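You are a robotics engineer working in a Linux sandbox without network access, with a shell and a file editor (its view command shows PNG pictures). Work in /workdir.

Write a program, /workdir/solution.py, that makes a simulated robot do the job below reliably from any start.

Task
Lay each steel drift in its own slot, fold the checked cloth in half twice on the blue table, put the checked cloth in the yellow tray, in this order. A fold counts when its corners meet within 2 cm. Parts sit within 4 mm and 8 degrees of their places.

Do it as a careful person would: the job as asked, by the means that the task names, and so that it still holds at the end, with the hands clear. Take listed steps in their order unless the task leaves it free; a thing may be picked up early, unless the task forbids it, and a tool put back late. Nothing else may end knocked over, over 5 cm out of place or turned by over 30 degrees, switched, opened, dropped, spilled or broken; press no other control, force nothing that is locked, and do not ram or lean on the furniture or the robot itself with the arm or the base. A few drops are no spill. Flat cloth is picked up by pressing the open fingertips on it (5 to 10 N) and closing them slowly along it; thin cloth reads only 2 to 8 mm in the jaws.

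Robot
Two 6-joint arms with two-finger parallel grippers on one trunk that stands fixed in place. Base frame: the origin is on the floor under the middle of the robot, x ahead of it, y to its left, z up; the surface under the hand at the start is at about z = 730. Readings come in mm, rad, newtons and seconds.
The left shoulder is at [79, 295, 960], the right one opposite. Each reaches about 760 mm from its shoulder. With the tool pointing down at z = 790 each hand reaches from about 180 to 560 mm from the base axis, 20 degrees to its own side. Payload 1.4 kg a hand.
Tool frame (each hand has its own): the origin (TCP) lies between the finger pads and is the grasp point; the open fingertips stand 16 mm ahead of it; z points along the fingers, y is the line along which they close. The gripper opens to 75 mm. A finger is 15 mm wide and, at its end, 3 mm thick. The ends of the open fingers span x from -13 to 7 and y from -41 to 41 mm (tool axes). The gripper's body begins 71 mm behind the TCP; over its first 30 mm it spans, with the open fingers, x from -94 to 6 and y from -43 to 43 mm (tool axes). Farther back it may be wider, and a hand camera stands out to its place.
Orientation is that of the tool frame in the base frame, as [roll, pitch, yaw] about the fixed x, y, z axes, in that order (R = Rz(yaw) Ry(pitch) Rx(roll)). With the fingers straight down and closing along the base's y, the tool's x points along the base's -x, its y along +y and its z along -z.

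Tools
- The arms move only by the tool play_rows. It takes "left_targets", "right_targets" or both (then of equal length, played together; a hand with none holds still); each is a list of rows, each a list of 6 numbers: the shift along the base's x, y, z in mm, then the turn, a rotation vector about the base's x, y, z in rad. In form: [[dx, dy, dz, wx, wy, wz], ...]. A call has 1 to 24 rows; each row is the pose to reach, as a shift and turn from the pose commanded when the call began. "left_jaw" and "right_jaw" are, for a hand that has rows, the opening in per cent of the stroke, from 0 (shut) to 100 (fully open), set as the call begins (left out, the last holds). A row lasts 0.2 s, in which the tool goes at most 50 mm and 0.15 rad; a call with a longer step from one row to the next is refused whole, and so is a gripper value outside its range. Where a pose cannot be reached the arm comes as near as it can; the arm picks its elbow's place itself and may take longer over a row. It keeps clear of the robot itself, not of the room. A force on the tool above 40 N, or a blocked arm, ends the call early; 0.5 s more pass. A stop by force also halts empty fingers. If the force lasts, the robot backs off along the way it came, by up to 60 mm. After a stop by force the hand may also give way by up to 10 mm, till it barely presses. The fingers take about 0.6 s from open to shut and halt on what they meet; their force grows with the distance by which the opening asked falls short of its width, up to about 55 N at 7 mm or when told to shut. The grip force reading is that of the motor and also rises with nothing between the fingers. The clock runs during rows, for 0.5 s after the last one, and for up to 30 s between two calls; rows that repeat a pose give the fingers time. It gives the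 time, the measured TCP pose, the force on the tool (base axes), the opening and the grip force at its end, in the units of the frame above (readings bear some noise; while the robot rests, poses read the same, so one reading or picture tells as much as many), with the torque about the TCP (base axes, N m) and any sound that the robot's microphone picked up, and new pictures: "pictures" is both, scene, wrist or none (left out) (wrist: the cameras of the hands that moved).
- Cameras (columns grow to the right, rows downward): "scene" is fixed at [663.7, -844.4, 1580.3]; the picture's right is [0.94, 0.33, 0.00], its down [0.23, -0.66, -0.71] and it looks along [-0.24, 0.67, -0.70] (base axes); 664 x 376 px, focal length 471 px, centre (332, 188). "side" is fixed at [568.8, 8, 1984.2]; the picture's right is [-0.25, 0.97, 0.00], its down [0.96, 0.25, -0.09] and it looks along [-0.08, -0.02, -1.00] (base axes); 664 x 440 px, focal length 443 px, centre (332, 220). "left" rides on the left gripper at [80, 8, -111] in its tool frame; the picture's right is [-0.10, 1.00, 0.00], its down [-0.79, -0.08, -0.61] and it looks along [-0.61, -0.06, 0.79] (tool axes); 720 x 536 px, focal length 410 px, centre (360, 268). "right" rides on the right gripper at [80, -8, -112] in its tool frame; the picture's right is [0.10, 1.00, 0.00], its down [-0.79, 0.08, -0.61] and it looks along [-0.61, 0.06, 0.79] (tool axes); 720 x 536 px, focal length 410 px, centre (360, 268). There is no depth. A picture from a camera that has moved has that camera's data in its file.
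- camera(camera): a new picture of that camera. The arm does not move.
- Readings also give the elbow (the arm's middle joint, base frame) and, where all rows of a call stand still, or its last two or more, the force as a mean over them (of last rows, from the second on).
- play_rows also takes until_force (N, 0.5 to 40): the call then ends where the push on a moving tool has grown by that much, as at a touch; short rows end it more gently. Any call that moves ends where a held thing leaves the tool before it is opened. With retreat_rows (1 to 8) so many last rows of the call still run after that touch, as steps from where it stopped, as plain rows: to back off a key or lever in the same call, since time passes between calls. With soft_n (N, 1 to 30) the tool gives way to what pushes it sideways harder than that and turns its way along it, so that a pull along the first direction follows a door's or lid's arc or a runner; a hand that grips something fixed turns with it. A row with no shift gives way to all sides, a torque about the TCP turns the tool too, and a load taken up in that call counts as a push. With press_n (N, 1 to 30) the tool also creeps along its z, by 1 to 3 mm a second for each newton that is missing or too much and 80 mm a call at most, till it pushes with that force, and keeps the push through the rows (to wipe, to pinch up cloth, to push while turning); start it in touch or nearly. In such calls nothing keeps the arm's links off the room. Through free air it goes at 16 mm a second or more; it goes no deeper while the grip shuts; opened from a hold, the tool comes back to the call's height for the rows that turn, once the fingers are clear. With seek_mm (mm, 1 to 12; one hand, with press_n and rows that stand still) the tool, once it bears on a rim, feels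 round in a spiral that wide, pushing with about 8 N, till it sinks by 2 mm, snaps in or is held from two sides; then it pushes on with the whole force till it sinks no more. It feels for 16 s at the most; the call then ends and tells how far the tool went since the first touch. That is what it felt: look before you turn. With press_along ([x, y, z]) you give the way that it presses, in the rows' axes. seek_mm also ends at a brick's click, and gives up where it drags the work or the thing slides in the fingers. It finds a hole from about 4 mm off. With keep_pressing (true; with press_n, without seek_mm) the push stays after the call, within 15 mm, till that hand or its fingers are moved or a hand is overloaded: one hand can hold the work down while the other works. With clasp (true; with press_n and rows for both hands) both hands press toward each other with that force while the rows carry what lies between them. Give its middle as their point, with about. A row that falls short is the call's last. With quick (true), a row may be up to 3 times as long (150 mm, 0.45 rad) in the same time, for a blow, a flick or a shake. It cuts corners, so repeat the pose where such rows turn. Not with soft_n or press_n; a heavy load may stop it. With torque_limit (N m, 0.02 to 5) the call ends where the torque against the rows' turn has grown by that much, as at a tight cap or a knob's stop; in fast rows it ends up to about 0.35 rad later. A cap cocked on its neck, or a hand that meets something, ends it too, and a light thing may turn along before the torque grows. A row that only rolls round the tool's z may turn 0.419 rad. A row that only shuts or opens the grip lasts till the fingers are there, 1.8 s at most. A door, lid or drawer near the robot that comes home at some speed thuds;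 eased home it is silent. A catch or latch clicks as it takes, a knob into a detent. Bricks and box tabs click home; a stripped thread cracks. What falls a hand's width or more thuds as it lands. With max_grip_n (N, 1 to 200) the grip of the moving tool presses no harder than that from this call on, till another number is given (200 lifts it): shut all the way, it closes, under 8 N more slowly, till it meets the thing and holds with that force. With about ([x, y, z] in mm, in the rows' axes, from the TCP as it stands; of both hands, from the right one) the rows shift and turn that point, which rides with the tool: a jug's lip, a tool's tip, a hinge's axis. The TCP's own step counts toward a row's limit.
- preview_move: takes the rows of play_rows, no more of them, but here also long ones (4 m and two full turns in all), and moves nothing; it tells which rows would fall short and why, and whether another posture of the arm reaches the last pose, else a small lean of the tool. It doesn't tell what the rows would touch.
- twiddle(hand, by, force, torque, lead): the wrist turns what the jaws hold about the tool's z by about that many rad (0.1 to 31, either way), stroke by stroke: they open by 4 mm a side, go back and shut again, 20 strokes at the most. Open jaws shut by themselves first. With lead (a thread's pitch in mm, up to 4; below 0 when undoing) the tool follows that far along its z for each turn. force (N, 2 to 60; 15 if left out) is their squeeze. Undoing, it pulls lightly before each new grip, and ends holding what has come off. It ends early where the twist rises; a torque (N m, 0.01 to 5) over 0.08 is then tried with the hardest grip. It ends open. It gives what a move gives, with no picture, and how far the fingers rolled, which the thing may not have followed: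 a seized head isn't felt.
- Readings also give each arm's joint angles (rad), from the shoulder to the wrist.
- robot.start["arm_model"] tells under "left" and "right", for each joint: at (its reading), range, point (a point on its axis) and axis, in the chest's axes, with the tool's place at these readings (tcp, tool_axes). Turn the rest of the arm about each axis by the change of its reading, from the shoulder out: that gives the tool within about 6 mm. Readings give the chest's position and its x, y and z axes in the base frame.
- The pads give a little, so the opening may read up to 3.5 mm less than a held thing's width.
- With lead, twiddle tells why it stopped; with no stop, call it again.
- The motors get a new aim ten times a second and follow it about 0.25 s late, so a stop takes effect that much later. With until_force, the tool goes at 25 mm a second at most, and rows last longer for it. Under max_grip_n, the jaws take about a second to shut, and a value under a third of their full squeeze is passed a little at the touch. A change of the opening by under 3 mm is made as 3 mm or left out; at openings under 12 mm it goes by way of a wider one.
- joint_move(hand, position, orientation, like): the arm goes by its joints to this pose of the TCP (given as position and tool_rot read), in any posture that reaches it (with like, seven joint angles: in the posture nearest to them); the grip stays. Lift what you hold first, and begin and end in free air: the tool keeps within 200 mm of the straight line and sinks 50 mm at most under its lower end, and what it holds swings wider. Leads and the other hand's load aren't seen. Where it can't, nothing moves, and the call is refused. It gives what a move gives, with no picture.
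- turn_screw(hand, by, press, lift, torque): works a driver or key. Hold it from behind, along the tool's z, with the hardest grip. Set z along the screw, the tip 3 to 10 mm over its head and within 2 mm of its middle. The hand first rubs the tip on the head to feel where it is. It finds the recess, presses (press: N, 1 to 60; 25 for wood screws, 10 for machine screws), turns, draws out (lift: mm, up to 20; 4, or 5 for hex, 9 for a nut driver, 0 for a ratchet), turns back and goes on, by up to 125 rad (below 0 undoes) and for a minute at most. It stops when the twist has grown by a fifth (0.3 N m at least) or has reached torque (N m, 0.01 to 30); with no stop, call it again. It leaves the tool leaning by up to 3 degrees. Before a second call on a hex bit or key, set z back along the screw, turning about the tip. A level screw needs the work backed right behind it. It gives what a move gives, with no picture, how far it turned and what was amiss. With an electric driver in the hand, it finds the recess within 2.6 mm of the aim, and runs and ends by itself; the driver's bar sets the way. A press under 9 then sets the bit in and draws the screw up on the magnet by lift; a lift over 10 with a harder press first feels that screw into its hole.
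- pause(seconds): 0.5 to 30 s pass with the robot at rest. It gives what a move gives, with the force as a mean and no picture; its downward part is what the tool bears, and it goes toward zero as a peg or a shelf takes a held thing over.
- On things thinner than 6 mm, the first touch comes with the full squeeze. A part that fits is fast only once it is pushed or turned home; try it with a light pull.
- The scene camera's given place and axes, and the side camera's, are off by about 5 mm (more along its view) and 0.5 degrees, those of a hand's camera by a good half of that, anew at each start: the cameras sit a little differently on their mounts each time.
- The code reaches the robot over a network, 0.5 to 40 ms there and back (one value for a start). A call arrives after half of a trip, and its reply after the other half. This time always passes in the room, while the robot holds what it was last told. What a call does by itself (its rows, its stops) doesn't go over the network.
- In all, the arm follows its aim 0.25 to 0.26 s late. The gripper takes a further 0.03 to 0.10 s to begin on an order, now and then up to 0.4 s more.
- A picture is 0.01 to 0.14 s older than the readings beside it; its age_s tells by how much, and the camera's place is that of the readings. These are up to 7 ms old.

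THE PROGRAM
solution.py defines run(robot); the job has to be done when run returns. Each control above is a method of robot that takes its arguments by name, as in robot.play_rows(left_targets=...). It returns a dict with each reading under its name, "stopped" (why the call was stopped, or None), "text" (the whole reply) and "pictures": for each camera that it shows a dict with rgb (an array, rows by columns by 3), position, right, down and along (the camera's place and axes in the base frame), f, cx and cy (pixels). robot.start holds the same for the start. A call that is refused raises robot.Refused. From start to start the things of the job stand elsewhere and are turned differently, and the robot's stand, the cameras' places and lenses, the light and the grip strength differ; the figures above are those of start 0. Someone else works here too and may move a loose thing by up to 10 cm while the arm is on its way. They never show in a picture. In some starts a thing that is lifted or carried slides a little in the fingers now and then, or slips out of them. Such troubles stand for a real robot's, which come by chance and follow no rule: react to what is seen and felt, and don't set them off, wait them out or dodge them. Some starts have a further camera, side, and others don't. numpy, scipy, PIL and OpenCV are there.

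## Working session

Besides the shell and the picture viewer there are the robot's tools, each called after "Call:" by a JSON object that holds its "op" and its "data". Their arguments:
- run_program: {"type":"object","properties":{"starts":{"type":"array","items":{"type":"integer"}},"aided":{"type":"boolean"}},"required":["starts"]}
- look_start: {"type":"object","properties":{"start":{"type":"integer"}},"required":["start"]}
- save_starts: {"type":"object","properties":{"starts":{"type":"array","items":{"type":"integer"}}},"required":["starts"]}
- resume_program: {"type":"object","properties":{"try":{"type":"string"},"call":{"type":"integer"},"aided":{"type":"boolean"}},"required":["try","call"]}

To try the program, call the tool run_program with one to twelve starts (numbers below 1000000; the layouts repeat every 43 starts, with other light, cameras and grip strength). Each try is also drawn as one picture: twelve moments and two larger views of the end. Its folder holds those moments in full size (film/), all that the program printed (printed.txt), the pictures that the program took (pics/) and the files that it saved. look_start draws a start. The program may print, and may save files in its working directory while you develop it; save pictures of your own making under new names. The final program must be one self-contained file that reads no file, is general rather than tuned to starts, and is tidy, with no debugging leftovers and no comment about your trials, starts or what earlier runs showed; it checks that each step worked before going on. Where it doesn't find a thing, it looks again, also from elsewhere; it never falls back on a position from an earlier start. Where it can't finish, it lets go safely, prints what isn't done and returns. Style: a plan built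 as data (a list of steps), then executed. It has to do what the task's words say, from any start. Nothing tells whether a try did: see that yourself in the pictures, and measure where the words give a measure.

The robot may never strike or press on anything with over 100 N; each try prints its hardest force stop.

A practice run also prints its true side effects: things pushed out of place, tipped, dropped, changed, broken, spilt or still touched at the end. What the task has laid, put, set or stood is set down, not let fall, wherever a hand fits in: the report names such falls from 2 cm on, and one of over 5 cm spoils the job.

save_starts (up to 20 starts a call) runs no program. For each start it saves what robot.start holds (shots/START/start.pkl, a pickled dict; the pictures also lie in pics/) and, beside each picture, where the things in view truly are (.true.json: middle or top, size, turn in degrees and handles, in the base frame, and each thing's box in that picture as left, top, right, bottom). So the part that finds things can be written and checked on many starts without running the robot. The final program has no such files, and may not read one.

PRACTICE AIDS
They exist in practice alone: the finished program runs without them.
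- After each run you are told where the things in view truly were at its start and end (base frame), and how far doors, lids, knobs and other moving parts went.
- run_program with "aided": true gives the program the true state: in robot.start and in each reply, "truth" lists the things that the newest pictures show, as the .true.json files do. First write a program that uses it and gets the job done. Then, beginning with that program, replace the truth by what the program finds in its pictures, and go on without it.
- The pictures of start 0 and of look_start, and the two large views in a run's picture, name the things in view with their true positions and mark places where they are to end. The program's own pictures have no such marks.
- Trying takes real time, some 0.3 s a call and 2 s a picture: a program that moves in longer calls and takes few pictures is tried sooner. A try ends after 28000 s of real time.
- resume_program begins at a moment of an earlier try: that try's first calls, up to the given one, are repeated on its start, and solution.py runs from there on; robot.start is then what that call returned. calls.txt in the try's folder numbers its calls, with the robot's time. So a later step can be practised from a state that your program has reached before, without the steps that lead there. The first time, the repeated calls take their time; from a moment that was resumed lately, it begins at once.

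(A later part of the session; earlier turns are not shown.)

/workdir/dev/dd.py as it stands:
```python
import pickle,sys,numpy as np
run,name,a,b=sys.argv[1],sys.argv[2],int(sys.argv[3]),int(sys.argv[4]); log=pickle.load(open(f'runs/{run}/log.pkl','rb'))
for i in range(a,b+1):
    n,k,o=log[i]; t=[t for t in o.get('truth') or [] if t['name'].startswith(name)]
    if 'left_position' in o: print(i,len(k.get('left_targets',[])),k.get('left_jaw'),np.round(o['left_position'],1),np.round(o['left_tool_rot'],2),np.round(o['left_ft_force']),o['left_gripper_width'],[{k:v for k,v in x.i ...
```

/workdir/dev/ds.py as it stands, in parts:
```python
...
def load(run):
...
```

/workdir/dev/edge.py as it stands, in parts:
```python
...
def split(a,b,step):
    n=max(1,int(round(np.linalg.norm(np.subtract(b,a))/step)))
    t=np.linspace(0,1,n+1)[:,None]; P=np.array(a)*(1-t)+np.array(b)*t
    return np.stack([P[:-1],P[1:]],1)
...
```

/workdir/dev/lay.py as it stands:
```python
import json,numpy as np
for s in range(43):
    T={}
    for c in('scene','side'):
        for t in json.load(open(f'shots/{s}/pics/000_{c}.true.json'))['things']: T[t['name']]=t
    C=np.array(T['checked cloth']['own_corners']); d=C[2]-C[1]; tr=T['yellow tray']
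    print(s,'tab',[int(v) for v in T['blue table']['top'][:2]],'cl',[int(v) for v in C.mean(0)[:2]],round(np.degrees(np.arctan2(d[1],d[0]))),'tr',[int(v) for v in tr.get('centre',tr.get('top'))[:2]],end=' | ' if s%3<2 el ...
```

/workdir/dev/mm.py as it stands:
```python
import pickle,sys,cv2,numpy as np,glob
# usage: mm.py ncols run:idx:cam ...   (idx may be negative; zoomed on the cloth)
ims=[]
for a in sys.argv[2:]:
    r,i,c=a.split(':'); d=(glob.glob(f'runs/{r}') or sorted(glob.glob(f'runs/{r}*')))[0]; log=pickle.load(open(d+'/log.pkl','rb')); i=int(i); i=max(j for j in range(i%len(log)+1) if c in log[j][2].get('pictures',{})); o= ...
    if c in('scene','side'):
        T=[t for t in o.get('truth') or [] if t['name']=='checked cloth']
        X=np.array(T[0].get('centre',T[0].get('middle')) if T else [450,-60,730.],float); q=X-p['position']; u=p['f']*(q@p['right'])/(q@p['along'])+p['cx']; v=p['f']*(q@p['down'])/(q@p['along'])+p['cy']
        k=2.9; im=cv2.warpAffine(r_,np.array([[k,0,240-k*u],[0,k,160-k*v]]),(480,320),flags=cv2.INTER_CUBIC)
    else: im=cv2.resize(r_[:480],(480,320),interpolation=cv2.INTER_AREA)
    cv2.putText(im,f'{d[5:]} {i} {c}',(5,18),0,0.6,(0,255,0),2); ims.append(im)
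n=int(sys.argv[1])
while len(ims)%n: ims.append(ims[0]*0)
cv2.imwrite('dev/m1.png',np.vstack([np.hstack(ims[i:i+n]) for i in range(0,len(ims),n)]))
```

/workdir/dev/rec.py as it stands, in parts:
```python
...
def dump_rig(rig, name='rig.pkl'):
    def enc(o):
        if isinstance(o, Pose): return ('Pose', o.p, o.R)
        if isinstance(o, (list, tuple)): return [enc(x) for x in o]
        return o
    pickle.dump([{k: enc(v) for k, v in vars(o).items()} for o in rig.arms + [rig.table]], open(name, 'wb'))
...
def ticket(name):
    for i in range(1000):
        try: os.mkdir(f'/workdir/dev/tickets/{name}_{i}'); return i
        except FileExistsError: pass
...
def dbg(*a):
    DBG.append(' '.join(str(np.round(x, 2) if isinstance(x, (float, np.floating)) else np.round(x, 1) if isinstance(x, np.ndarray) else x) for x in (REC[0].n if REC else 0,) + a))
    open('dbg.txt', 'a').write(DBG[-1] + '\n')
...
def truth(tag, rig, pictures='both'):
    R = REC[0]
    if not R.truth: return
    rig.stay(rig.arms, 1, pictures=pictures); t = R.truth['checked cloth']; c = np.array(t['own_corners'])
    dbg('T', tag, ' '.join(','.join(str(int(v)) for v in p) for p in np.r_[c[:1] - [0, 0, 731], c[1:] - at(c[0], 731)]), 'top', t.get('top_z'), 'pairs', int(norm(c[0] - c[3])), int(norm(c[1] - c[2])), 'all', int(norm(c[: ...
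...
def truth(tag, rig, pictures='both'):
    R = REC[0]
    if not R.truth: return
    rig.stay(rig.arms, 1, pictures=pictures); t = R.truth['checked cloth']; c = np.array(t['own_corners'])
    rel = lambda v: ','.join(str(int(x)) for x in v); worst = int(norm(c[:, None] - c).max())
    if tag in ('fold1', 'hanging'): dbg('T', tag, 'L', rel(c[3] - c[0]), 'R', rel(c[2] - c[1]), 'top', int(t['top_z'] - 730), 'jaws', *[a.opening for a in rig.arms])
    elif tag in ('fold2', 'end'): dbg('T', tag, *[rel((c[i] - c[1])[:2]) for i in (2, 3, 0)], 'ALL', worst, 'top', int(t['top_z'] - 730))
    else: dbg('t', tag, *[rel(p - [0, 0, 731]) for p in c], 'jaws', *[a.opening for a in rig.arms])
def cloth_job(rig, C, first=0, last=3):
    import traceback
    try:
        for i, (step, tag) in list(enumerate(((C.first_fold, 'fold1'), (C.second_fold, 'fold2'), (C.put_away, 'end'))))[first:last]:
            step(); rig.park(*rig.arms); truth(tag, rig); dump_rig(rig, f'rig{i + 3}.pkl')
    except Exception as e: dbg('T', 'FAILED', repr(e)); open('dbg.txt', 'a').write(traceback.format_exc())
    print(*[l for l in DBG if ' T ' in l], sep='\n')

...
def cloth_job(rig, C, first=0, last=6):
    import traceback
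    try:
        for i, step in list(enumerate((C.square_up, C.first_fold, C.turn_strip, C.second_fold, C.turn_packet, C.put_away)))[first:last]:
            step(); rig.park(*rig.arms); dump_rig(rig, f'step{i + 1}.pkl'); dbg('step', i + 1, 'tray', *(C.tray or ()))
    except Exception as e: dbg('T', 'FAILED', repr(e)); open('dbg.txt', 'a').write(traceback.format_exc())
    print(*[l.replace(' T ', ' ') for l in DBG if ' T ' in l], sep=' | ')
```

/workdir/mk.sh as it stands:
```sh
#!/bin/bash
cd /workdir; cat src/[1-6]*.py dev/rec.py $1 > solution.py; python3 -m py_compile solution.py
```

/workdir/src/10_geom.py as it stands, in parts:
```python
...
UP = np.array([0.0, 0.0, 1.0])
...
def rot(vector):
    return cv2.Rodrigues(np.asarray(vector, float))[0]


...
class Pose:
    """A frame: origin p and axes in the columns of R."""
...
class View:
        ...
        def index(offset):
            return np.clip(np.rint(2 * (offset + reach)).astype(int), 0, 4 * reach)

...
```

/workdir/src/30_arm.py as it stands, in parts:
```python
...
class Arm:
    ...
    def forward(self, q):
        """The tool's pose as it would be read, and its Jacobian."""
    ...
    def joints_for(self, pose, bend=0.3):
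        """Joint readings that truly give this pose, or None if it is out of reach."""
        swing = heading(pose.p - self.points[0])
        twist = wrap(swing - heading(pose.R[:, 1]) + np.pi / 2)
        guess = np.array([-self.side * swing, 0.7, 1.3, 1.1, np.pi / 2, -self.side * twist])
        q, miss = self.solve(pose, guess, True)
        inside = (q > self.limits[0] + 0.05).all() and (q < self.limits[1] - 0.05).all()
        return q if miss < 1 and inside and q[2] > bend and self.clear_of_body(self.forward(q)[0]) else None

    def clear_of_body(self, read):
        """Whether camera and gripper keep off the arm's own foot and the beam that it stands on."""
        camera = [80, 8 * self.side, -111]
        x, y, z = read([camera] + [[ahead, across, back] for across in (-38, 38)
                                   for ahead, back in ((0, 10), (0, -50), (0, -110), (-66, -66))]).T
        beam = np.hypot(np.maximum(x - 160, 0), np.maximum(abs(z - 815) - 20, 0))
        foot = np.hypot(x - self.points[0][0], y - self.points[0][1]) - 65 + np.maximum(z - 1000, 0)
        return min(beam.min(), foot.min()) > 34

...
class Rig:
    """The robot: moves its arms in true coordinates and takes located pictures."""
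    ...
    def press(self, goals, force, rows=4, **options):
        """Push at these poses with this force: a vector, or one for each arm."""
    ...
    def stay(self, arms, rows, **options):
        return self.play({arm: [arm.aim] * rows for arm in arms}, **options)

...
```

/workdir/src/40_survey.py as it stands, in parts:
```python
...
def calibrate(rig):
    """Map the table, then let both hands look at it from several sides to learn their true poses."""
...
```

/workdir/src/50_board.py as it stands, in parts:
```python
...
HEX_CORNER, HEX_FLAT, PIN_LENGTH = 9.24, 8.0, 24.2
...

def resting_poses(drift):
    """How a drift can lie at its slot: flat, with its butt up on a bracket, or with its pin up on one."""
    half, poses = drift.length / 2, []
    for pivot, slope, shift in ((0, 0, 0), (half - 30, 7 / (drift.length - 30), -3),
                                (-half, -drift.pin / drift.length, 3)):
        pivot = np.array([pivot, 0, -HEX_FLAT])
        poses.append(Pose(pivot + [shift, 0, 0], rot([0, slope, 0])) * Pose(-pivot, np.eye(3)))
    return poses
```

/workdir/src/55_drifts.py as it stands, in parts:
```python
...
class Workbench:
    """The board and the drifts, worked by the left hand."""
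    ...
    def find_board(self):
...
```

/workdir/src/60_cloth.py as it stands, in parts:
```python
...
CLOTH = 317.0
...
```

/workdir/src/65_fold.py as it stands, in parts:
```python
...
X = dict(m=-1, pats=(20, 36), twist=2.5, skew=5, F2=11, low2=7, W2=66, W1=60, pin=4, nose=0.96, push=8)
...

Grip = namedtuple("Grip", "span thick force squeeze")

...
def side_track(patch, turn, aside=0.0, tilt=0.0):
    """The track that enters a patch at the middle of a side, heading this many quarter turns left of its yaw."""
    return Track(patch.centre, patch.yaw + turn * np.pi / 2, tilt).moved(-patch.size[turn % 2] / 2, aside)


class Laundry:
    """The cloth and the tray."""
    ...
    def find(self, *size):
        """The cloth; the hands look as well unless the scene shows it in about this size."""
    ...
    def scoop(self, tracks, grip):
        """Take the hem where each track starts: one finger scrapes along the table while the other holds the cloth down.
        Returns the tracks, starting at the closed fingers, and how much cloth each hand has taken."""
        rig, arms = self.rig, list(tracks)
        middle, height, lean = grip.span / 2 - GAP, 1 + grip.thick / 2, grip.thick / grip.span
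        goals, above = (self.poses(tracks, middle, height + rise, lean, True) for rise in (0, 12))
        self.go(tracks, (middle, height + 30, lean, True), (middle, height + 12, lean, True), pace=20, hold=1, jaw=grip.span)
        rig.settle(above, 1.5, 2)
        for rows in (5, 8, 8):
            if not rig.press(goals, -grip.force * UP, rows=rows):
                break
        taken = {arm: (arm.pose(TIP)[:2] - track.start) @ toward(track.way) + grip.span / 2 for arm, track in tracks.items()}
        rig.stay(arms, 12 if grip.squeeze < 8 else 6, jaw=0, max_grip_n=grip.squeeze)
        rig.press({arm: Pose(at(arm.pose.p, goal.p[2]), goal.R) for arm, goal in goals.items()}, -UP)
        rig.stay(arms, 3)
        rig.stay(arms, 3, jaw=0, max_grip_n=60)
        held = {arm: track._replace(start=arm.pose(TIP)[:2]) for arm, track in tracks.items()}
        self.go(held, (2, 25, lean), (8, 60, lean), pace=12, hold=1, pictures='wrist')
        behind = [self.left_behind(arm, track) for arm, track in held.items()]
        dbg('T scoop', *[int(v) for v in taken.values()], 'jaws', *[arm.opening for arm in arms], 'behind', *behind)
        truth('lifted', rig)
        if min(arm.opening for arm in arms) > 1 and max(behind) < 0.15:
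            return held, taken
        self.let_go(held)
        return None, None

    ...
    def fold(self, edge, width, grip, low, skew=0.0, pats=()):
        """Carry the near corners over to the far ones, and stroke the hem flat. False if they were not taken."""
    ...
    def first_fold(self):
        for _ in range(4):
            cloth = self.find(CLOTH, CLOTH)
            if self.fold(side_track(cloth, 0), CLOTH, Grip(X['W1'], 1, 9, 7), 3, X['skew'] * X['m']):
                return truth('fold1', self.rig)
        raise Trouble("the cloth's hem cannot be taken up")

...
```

```bash
cd /workdir; grep -vE ' t | corner|bottom' runs/101_start17/dbg.txt | cut -c1-120 | head -70; for d in runs/10[01]_*; do python3 - $d <<'E'
import sys,pickle,numpy as np,re
d=sys.argv[1]; L=open(d+'/dbg.txt').read().splitlines(); o=pickle.load(open(d+'/log.pkl','rb'))[0][2]
t={x['name']:x for x in o['truth']}
b=np.array(re.findall(r'[-\d.]+',[x for x in L if ' board ' in x][0].split('board')[1]),float)
tr=np.array(re.findall(r'[-\d.]+',[x for x in L if ' tray [' in x][0].split('tray')[1]),float)
print(d, (b[:2]-np.array(t['blue table']['centre'][:2])-[35,255]).round(), b[3], (tr[:2]-t['yellow tray']['centre'][:2]).round(), np.round(o['pictures']['scene']['position']))
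E
done
```

```text
24 board [544.6 251.9 746. ] -0.01
32 survey 0 [('medium', np.float64(1.4)), ('long', np.float64(1.6)), ('short', np.float64(1.0)), ('stubby', np.float64(1
34 hover long ('long', np.float32(0.48), np.float64(0.9))
34 aside 0
41 picked True 17.3
43 ins long 0.54 True [ 1.   0.2 -0.3  0.4 -0.9  0. ]
52 seated long 0.72 0.72 [ 1.2 -0.4 -0. ]
54 hover medium ('medium', np.float32(0.48), np.float64(1.1))
54 aside 0
62 picked True 17.0
64 ins medium 0.64 True [ 2.6 -0.1 -1.4 -1.5  0.1 -0.1]
73 seated medium 0.72 0.72 [-1.5 -0.3  0. ]
75 hover short ('short', np.float32(0.5), np.float64(0.9))
75 aside 0
82 picked True 17.0
84 ins short 0.66 True [ 2.2 -0.  -2.1  0.  -0.5  0.3]
85 odd stopped in row 8 (left hand): the held thing left the tool; the commanded pose is now the measured one
91 aim left [-1.1  1.  -1.7  0.2  0.2  0. ]
92 seated short 0.58 0.71 [ 1.5 -0.5  0. ]
94 seated short 0.5 0.66 [-2.1  0.1  0. ]
96 hover short ('short', np.float32(0.69), np.float64(1.8))
96 aside 0
103 picked True 17.0
105 ins short 0.68 True [ 0.6  0.  -2.4  1.7 -0.4 -0.1]
114 seated short 0.74 0.74 [-1.5 -0.3  0. ]
116 hover stubby ('stubby', np.float32(0.51), np.float64(0.9))
116 aside 0
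122 picked True 17.0
124 ins stubby 0.59 True [ 0.5  0.2 -1.2  1.   0.7  0.5]
133 seated stubby 0.7 0.7 [-1.7  1.1 -0. ]
135 hover tiny ('tiny', np.float32(0.56), np.float64(1.2))
135 aside 0
142 picked True 16.8
144 ins tiny 0.64 True [ 0.  -0.  -2.1  0.1  0.2  0.3]
153 seated tiny 0.67 0.68 [-1.6 -0.7 -0. ]
155 seated long 0.68 0.68 [ 1.2 -0.4 -0. ]
157 seated medium 0.72 0.72 [-1.5 -0.3  0. ]
159 seated short 0.74 0.74 [-1.5 -0.3  0. ]
161 seated stubby 0.7 0.7 [-2.   1.1  0. ]
163 seated tiny 0.64 0.66 [-1.6 -0.5 -0. ]
166 aim right [-1.3 -0.9 -1.8 -0.2 -0.1  0.1]
166 step 0
173 tray [ 389.4 -373.1] -0.06 [222. 222.] 1.33
175 cloth [487.9 -44.3] 0.06 [313.7 306.6] 0.92
176 step 1 tray [ 389.4 -373.1] -0.06 [222. 222.] 1.33
178 cloth [488.1 -44.3] 0.06 [313.2 306.9] 0.91
191 T scoop 44 44 jaws 2.4 2.4 behind 0.0 0.0
205 T fold1 L -4,2,1 R -2,3,5 top 7
206 step 2 tray [ 389.4 -373.1] -0.06 [222. 222.] 1.33
216 cloth [399.3 -57.9] 0.12 [155.8 296.7] 0.92
216 slide to [455.  -8.] -1.3
223 T fold1 L 1,3,1 R 3,2,5 top 7
224 step 3 tray [ 389.4 -373.1] -0.06 [222. 222.] 1.33
226 cloth [461.4  -5.7] 0.29 [316.8 157.1] 0.98
239 T scoop 51 49 jaws 3.6 6.7 behind 0.0 0.0
255 T fold2 1,2,1 8,-1,8 2,-5,8 XY 8 ALL 11 top 30
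256 step 4 tray [ 389.4 -373.1] -0.06 [222. 222.] 1.33
263 tray [ 389.4 -373.1] -0.06 [222. 222.] 1.32
273 cloth [421.7 -12.1] 0.13 [143.3 146.2] 0.98
279 T fold2 -2,1,1 2,8,7 4,1,6 XY 8 ALL 10 top 30
280 step 5 tray [ 389.4 -373.1] -0.06 [222. 222.] 1.32
282 cloth [388.4 -54.9] 0.04 [165.4 143.2] 0.94
295 T end -1,2,1 3,3,5 5,-1,5 XY 6 ALL 7 top 27
296 step 6 tray [ 389.4 -373.1] -0.06 [222. 222.] 1.32Traceback (most recent call last):
  File "<stdin>", line 6, in <module>
KeyError: 'centre'
Traceback (most recent call last):
  File "<stdin>", line 6, in <module>
KeyError: 'centre'
Traceback (most recent call last):
  File "<stdin>", line 6, in <module>
KeyError: 'centre'
Traceback (most recent call last):
  File "<stdin>", line 6, in <module>
KeyError: 'centre'
Traceback (most recent call last):
  File "<stdin>", line 6, in <module>
KeyError: 'centre'
Traceback (most recent call last):
  File "<stdin>", line 6, in <module>
KeyError: 'centre'
Traceback (most recent call last):
  File "<stdin>", line 6, in <module>
KeyError: 'centre'
Traceback (most recent call last):
  File "<stdin>", line 6, in <module>
KeyError: 'centre'
Traceback (most recent call last):
  File "<stdin>", line 6, in <module>
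KeyError: 'centre'
Traceback (most recent call last):
  File "<stdin>", line 6, in <module>
KeyError: 'centre'
Traceback (most recent call last):
  File "<stdin>", line 6, in <module>
KeyError: 'centre'
Traceback (most recent call last):
  File "<stdin>", line 6, in <module>
KeyError: 'centre'
Traceback (most recent call last):
  File "<stdin>", line 6, in <module>
KeyError: 'centre'
Traceback (most recent call last):
  File "<stdin>", line 6, in <module>
KeyError: 'centre'
Traceback (most recent call last):
  File "<stdin>", line 6, in <module>
KeyError: 'centre'
Traceback (most recent call last):
  File "<stdin>", line 6, in <module>
KeyError: 'centre'
```

```bash
cd /workdir; grep -E 'tiny' runs/098_start8/dbg.txt | cut -c1-110 | head -30; python3 dev/dd.py 100_start8 tiny 124 138 | cut -c1-200; python3 dev/mm.py 3 101_start17:34:left 101_start17:116:left 100_start15:43:left 100_start8:129:left 100_start8:138:left 098_start8:191:left
```

```text
32 survey 0 [('long', np.float64(1.4)), ('medium', np.float64(1.8)), ('short', np.float64(1.5)), ('stubby', np
115 hover tiny ('tiny', np.float32(0.6), np.float64(1.3))
125 ins tiny 0.67 True [-5.  -0.  -0.8 -0.2 -0.7 -0. ]
134 seated tiny 0.67 0.73 [2.8 0.8 0. ]
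136 seated tiny 0.57 0.67 [2.7 1.4 0. ]
138 hover tiny ('tiny', np.float32(0.74), np.float64(2.1))
148 hover tiny ('tiny', np.float32(0.73), np.float64(2.1))
157 ins tiny 0.69 False [3.6 0.1 2.6 5.6 1.7 2.1]
158 ins tiny 0.59 False [3.6 0.1 2.4 5.9 1.9 1.8]
159 ins tiny 0.56 True [4.9 0.1 2.1 6.4 1.6 2.1]
168 seated tiny 0.56 0.67 [-2.5  2.  -0. ]
170 seated tiny 0.58 0.58 [-3.1  2.4  0. ]
172 hover tiny ('tiny', np.float32(0.57), np.float64(0.9))
181 ins tiny 0.57 False [ 4.4  0.4  1.2  4.9 -5.5  0.7]
182 ins tiny 0.48 True [ 1.6 -0.4  1.  -0.6  2.3 -0.3]
191 seated tiny 0.47 0.67 [-3.6  1.3 -0. ]
193 seated tiny 0.46 0.63 [-3.6  2.2 -0. ]
195 hover tiny ('tiny', np.float32(0.61), np.float64(1.4))
210 hover tiny None
218 survey 0 [('tiny', np.float64(1.7))]
220 hover tiny ('tiny', np.float32(0.61), np.float64(1.4))
228 ins tiny 0.71 True [-1.7 -0.1 -0.   0.1 -0.   0.1]
237 seated tiny 0.53 0.68 [-3.6  1.6 -0. ]
239 seated tiny 0.53 0.64 [-3.9  2.5 -0. ]
241 hover tiny ('tiny', np.float32(0.7), np.float64(1.9))
256 hover tiny ('tiny', np.float32(0.61), np.float64(1.3))
265 ins tiny 0.69 True [-0.6  0.   0.1  0.4 -0.   0.1]
274 seated tiny 0.54 0.68 [-3.7  1.1 -0. ]
276 seated tiny 0.57 0.61 [-3.9  1.7 -0. ]
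278 hover tiny ('tiny', np.float32(0.69), np.float64(1.9))
124 4 None [501.3 176.9 750.5] [-3.04  0.3   1.06] [ 0. -0.  0.] 40.0 [{'centre': [497.0, 164.0, 738.0], 'yaw': -122.0, 'tilt': 0, 'foot_top_z': [730.0, 746.0]}] 
125 5 None [499.7 177.2 746.8] [-3.02  0.3   1.06] [-3.  1.  4.] 40.0 [{'centre': [497.0, 164.0, 738.0], 'yaw': -122.0, 'tilt': 0, 'foot_top_z': [730.0, 746.0]}] 
126 5 0.0 [501.8 176.1 746. ] [-3.03  0.3   1.06] [-1.  1.  3.] 16.6 [{'centre': [496.0, 164.0, 738.0], 'yaw': -120.0, 'tilt': 1, 'foot_top_z': [730.0, 746.0]}] 
127 5 None [500.6 176.1 785.3] [-3.02  0.3   1.06] [ 4. -0. -1.] 16.6 [{'centre': [495.0, 165.0, 776.0], 'yaw': -121.0, 'tilt': 1, 'foot_top_z': [768.0, 784.0]}] 
128 20 None [625.1 195.7 778.7] [3.1  0.46 3.13] [ 0. -0. -0.] 16.6 [{'centre': [628.0, 193.0, 780.0], 'yaw': 0.0, 'tilt': 14, 'foot_top_z': [765.0, 796.0]}] 
129 1 None [625.1 195.8 778.7] [3.1  0.46 3.13] [ 0. -1. -1.] 16.6 [{'centre': [628.0, 193.0, 780.0], 'yaw': 0.0, 'tilt': 14, 'foot_top_z': [765.0, 796.0]}] 
130 9 None [631.2 197.6 760.5] [3.1  0.46 3.14] [0. 1. 1.] 16.6 [{'centre': [633.0, 195.0, 762.0], 'yaw': 0.0, 'tilt': 14, 'foot_top_z': [747.0, 777.0]}] 
131 4 None [630.3 196.9 759.2] [3.1  0.46 3.14] [2. 0. 5.] 16.6 [{'centre': [634.0, 195.0, 761.0], 'yaw': 0.0, 'tilt': 14, 'foot_top_z': [746.0, 777.0]}] 
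132 4 None [626.8 194.9 758.9] [3.1  0.46 3.13] [3. 1. 6.] 16.6 [{'centre': [633.0, 195.0, 761.0], 'yaw': 0.0, 'tilt': 15, 'foot_top_z': [746.0, 777.0]}] 
133 4 None [626.  194.8 758.9] [3.1  0.46 3.13] [ 2. -0.  4.] 16.6 [{'centre': [632.0, 195.0, 761.0], 'yaw': 0.0, 'tilt': 15, 'foot_top_z': [746.0, 777.0]}] 
134 2 None [628.5 194.7 759.6] [3.1  0.47 3.14] [ 5. -0.  0.] 16.6 [{'centre': [633.0, 195.0, 762.0], 'yaw': 0.0, 'tilt': 15, 'foot_top_z': [746.0, 777.0]}] 
135 4 40.0 [628.  195.5 759.2] [3.1  0.47 3.14] [2. 0. 0.] 29.8 [{'centre': [634.0, 195.0, 755.0], 'yaw': 0.0, 'tilt': 3, 'foot_top_z': [746.0, 765.0]}] 
136 4 None [627.4 195.7 791.2] [3.1  0.48 3.14] [ 0.  0. -1.] 29.8 [{'centre': [634.0, 195.0, 755.0], 'yaw': 0.0, 'tilt': 3, 'foot_top_z': [746.0, 765.0]}] 
137 2 100.0 [572.9 195.9 821.7] [3.09 0.32 3.14] [ 0.  0. -0.] 74.6 [{'centre': [634.0, 195.0, 755.0], 'yaw': 0.0, 'tilt': 3, 'foot_top_z': [746.0, 765.0]}] 
138 1 None [572.9 195.9 821.7] [3.09 0.32 3.14] [ 0. -0. -0.] 74.6 [{'centre': [634.0, 195.0, 755.0], 'yaw': 0.0, 'tilt': 3, 'foot_top_z': [746.0, 765.0]}] 
```

View /workdir/dev/m1.png

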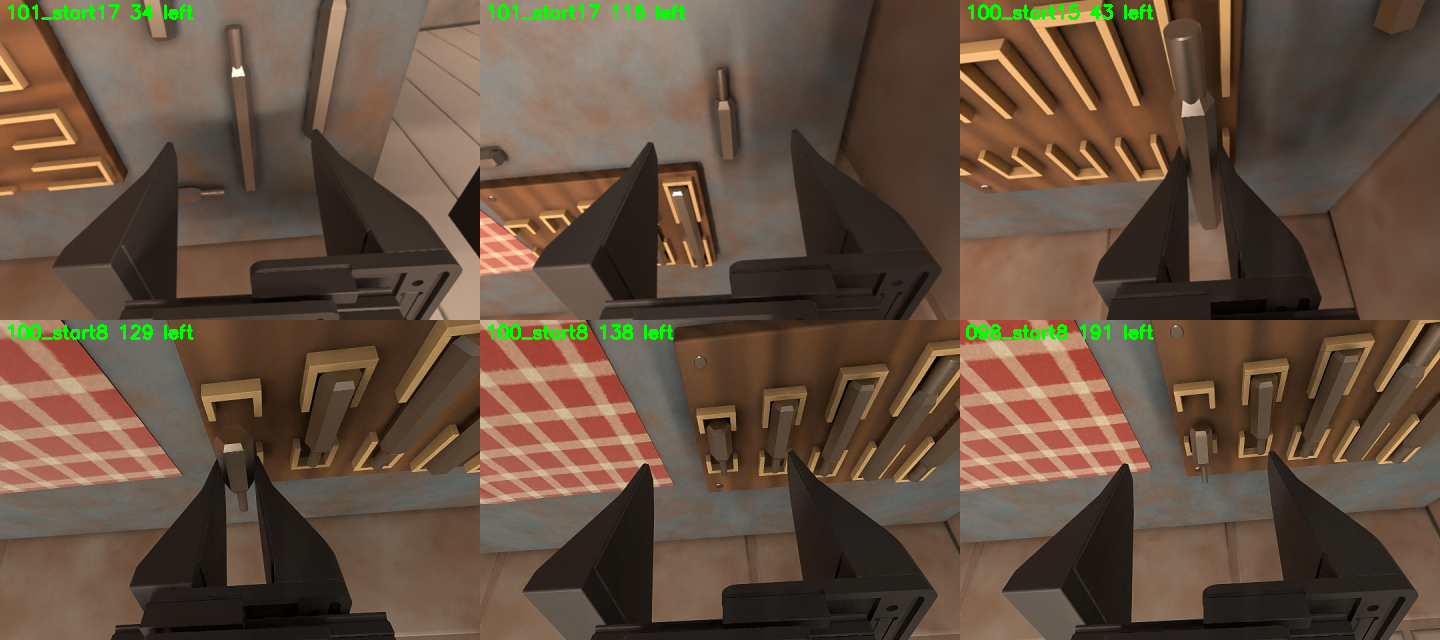

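```bash
cd /workdir; ls dev/old*; grep -n "jaw=0" dev/old_fold*.py | cut -c1-190 | head -20; cat > dev/t83.py <<'E'
import glob,sys,re,numpy as np,pickle
for d in sorted(sum([glob.glob(f'runs/{r}_start*') for r in sys.argv[1:]],[])):
    L=open(d+'/dbg.txt').read().splitlines()
    n=[int(l.split()[0]) for l in L if 'T scoop' in l][-1]
    log=pickle.load(open(d+'/log.pkl','rb'))
    P=lambda i,h='right':np.array(log[i][2][h+'_position']); C=lambda i:np.array([t for t in log[i][2]['truth'] if 'cloth' in t['name']][0]['own_corners'])
    print(d[5:],'press',(P(n-5)-P(n-6)).round(),'close',(P(n-4)-P(n-5)).round(),(P(n-4,'left')-P(n-5,'left')).round(),'far corners',(C(n-4)-C(n-5))[[0,3],0],'near',(C(n-4)-C(n-5))[[1,2],0], C(n-4)[[1,2],2]-731,'t',round(log[n-4][2]['time_s']-log[n-5][2]['time_s'],1),log[n][2]['right_gripper_width'])
E
python3 dev/t83.py 100 101
```

```text
dev/old_cloth_v2.py
dev/old_fold_turned.py
dev/old_fold_v2.py
dev/old_fold_v3.py
dev/old_fold_v4.py
dev/old_fold_v5.py
dev/old_fold_v6.py
dev/old_fold_v7.py
dev/old_fold_turned.py:105:        rig.stay(rig.arms, 8, jaw=0, max_grip_n=X['G2'] if thick else 60)
dev/old_fold_v2.py:88:        rig.stay(arms, 8, jaw=0, max_grip_n=grip)
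dev/old_fold_v2.py:123:        rig.stay([rig.right], 8, jaw=0, max_grip_n=X['G2'])
dev/old_fold_v3.py:164:        rig.stay(rig.arms, 8, jaw=0, max_grip_n=60)
dev/old_fold_v3.py:195:        rig.stay([arm], 12, jaw=0, max_grip_n=7, pictures='wrist')
dev/old_fold_v3.py:201:        rig.stay([arm], 3, jaw=0, max_grip_n=40, pictures='wrist')
dev/old_fold_v4.py:114:        rig.stay(arms, 12, jaw=0, max_grip_n=7, pictures='wrist')
dev/old_fold_v4.py:118:        rig.stay(arms, 3, jaw=0, max_grip_n=60, pictures='wrist')
dev/old_fold_v5.py:113:        rig.stay(arms, 12 if soft else 6, jaw=0, max_grip_n=7 if soft else 60, pictures='wrist')
dev/old_fold_v5.py:117:        rig.stay(arms, 3, jaw=0, max_grip_n=60, pictures='wrist')
dev/old_fold_v5.py:173:        self.go(steps[0], (0, 70), (0, 25), pace=25, jaw=0, max_grip_n=10)
dev/old_fold_v6.py:134:        self.go(steps[0], (0, 70), (0, 25), pace=25, jaw=0, max_grip_n=10)
dev/old_fold_v6.py:177:        rig.stay(arms, 12 if grip.squeeze < 8 else 6, jaw=0, max_grip_n=grip.squeeze, pictures='wrist')
dev/old_fold_v6.py:180:        rig.stay(arms, 3, jaw=0, max_grip_n=60)
dev/old_fold_v7.py:134:        self.go(steps[0], (0, 70), (0, 25), pace=25, jaw=0, max_grip_n=10)
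dev/old_fold_v7.py:177:        rig.stay(arms, 12 if grip.squeeze < 8 else 6, jaw=0, max_grip_n=grip.squeeze, pictures='wrist')
dev/old_fold_v7.py:180:        rig.stay(arms, 3, jaw=0, max_grip_n=60)
dev/old_fold_v7.py:293:        rig.press(self.poses(way, 4, 6, lean, True), -2 * UP, jaw=0, max_grip_n=60)
100_start15 press [ -9.  -5. -16.] close [10.  5.  1.] [ 8. -6. -0.] far corners [-26. -25.] near [20. 26.] [7. 1.] t 6.6 6.2
100_start19 press [ -4.  -4. -14.] close [11.  7.  0.] [ 7. -5.  0.] far corners [-30. -29.] near [18. 23.] [8. 1.] t 6.5 6.9
100_start2 press [ -6.  -2. -14.] close [9. 5. 1.] [ 8. -4.  0.] far corners [-18. -18.] near [12. 29.] [22.  0.] t 2.9 4.7
100_start23 press [ -8.  -4. -14.] close [14.  6.  0.] [ 7. -6.  0.] far corners [-20. -22.] near [26. 30.] [6. 0.] t 6.5 6.4
100_start28 press [ -7.  -5. -14.] close [12.  6.  0.] [ 8. -5. -0.] far corners [-17. -17.] near [21. 26.] [7. 0.] t 6.5 7.0
100_start34 press [-12.  -9. -18.] close [10.  8.  1.] [ 6. -3.  0.] far corners [-20. -20.] near [19. 24.] [5. 0.] t 6.6 6.2
100_start35 press [-10.  -6. -16.] close [10.  7.  1.] [ 8. -3.  1.] far corners [-20. -19.] near [20. 24.] [6. 0.] t 2.7 5.8
100_start8 press [ -5.  -5. -12.] close [10.  5.  1.] [11. -6. -1.] far corners [-25. -20.] near [22. 25.] [8. 1.] t 2.7 4.8
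101_start12 press [ -8.  -4. -14.] close [12.  6.  1.] [ 8. -3.  1.] far corners [-17. -17.] near [23. 27.] [7. 1.] t 2.5 4.8
101_start17 press [ -6.  -6. -14.] close [9. 6. 0.] [ 9. -6. -0.] far corners [-19. -18.] near [20. 24.] [6. 0.] t 6.5 6.7
101_start19 press [ -6.  -4. -14.] close [ 9.  7. -0.] [ 8. -4.  1.] far corners [-20. -19.] near [18. 23.] [8. 1.] t 6.6 4.8
101_start2 press [ -8.  -2. -14.] close [9. 5. 1.] [ 9. -3.  0.] far corners [-18. -18.] near [20. 25.] [10.  3.] t 6.5 6.5
101_start23 press [ -9.  -5. -15.] close [12.  4.  0.] [ 7. -6. -0.] far corners [-29. -26.] near [21. 26.] [6. 0.] t 6.5 6.7
101_start26 press [ -6.  -4. -14.] close [9. 5. 1.] [ 7. -2.  1.] far corners [-23. -21.] near [20. 25.] [10.  3.] t 2.7 4.5
101_start32 press [ -7.  -2. -14.] close [11.  4.  1.] [ 7. -3.  0.] far corners [-28. -27.] near [22. 26.] [9. 2.] t 3.7 5.2
101_start34 press [-1. -1. -4.] close [9. 6. 1.] [ 8. -4.  1.] far corners [-19. -19.] near [20. 24.] [6. 1.] t 2.5 5.4
```

```bash
cd /workdir; python3 dev/lay.py | cut -c1-110 | head -45
python3 - <<'E'
import re
p='src/50_board.py'; s=open(p).read()
old=s[s.index('def resting_poses'):]
new='''def resting_poses(drift):
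    """How a drift can lie at its slot: flat, with its butt up on a bracket, or with its pin up on one."""
    half, poses = drift.length / 2, []
    for shift in (0, -3, 3, -13, 13, -24, 24):
        pivot = np.array([half - 30 if shift < 0 else -half, 0, -HEX_FLAT])
        slope = 7 / (drift.length - 30) if shift < 0 else -np.sign(shift) * drift.pin / (drift.length - shift)
        poses.append(Pose(pivot + [shift, 0, 0], rot([0, slope, 0])) * Pose(-pivot, np.eye(3)))
    return poses
'''
open(p,'w').write(s.replace(old,new))
p='src/30_arm.py'; s=open(p).read()
s=s.replace("and self.clear_of_body(self.forward(q)[0]) else None","and self.gap_to_body(q) > min(20 + 45 * bend, 34) else None")
s=s.replace('''    def clear_of_body(self, read):
        """Whether camera and gripper keep off the arm's own foot and the beam that it stands on."""
        camera = [80, 8 * self.side, -111]
        x, y, z = read([camera] + [[ahead, across, back] for across in (-38, 38)
                                   for ahead, back in ((0, 10), (0, -50), (0, -110), (-66, -66))]).T''','''    def gap_to_body(self, q):
        """How far camera and gripper keep off the arm's own foot and the beam that it stands on."""
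        points = [[ahead, across, back] for across in (-38, 38) for ahead, back in ((0, 10), (0, -50), (0, -110), (-66, -66))]
        x, y, z = self.forward(q)[0](points + [[80, 8 * self.side, -111]]).T''')
s=s.replace("return min(beam.min(), foot.min()) > 34","return min(beam.min(), foot.min())")
open(p,'w').write(s)
E
grep -n clear_of_body src/*.py dev/rec.py
```

```text
0 tab [545, -15] cl [494, -94] 8 tr [422, -390] | 1 tab [545, 35] cl [487, -34] 7 tr [429, -353] | 2 tab [595,
3 tab [545, 35] cl [437, -30] 9 tr [479, -329] | 4 tab [595, 35] cl [516, -30] 11 tr [560, -338] | 5 tab [545,
6 tab [545, -15] cl [487, -84] 7 tr [534, -403] | 7 tab [545, 35] cl [450, -38] 3 tr [461, -355] | 8 tab [595,
9 tab [545, 35] cl [487, -34] 7 tr [568, -346] | 10 tab [595, -15] cl [537, -84] 7 tr [522, -403] | 11 tab [59
12 tab [595, -15] cl [603, -86] 4 tr [562, -370] | 13 tab [595, 35] cl [537, -34] 7 tr [587, -355] | 14 tab [4
15 tab [595, -65] cl [576, -138] 5 tr [439, -448] | 16 tab [595, 35] cl [506, -25] 10 tr [613, -318] | 17 tab 
18 tab [495, -15] cl [437, -84] 7 tr [510, -387] | 19 tab [495, 35] cl [476, -14] 14 tr [377, -344] | 20 tab [
21 tab [495, 35] cl [437, -34] 7 tr [471, -320] | 22 tab [545, -15] cl [487, -84] 7 tr [464, -406] | 23 tab [5
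24 tab [545, -15] cl [468, -83] 9 tr [429, -382] | 25 tab [545, -15] cl [494, -92] 8 tr [483, -386] | 26 tab [
27 tab [495, 35] cl [437, -34] 7 tr [396, -344] | 28 tab [545, -15] cl [473, -68] 4 tr [530, -381] | 29 tab [5
30 tab [545, -15] cl [487, -84] 7 tr [502, -407] | 31 tab [545, -15] cl [487, -84] 7 tr [557, -367] | 32 tab [
33 tab [595, 85] cl [588, 33] -1 tr [474, -305] | 34 tab [495, 85] cl [428, 27] 7 tr [400, -293] | 35 tab [545
36 tab [595, 35] cl [519, -25] 5 tr [511, -344] | 37 tab [495, 35] cl [404, -37] 8 tr [476, -342] | 38 tab [54
39 tab [595, 35] cl [582, -30] 6 tr [592, -336] | 40 tab [595, -15] cl [537, -84] 7 tr [541, -387] | 41 tab [5
42 tab [545, 35] cl [467, -45] 7 tr [509, -340] | 
```

```bash
cd /workdir; cp src/65_fold.py dev/old_fold_v8.py; python3 - <<'E'
p='src/65_fold.py'; s=open(p).read()
s=s.replace('Grip = namedtuple("Grip", "span thick force squeeze")','Grip = namedtuple("Grip", "span thick force squeeze lead least", defaults=[0, 1])')
s=s.replace('''        rig.stay(arms, 12 if grip.squeeze < 8 else 6, jaw=0, max_grip_n=grip.squeeze)
''','''        if grip.lead:
            rig.press(self.poses(tracks, middle + grip.lead, height, lean, True), -grip.force * UP, jaw=0, max_grip_n=grip.squeeze)
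        rig.stay(arms, 12 if grip.squeeze < 8 else 6, jaw=0, max_grip_n=grip.squeeze)
''')
s=s.replace("if min(arm.opening for arm in arms) > 1 and max(behind) < 0.15:","if rig.left.opening > 1 and rig.right.opening > grip.least and max(behind) < 0.15:")
s=s.replace('''        for _ in range(4):
            strip = self.find(CLOTH, CLOTH / 2)
            if self.fold(side_track(strip, 0, 0, 0.47), strip.size[1], Grip(X['W2'], 3, X['F2'], 60), X['low2'], 0, X['pats']):
                return truth('fold2', self.rig, 'wrist')
''','''        for span, lead, least in X['tries']:
            strip = self.find(CLOTH, CLOTH / 2)
            dbg('T try', span, lead)
            if self.fold(side_track(strip, 0, 0, 0.47), strip.size[1], Grip(span, 3, X['F2'], 60, lead, least), X['low2'], 0, X['pats']):
                return truth('fold2', self.rig)
            truth('fold1', self.rig)
''')
open(p,'w').write(s)
E
cat > dev/e42.py <<'E'
VAR = [(66, 0), (60, 0), (66, 22), (60, 22)]
def go(R):
    rig = Rig(R); calibrate(rig); dump_rig(rig); B = Workbench(rig); B.find_board(); dbg('board', B.board.p, B.board.yaw)
    k = ticket('z'); order = [VAR[(k + i) % 4] for i in range(4)]
    X['tries'] = [(*v, 99) for v in order[:3]] + [(*order[3], 1)] * 2
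    cloth_job(rig, Laundry(rig, B.board), 0, 4)
E
./mk.sh dev/e42.py
```

```text
(no output)
```

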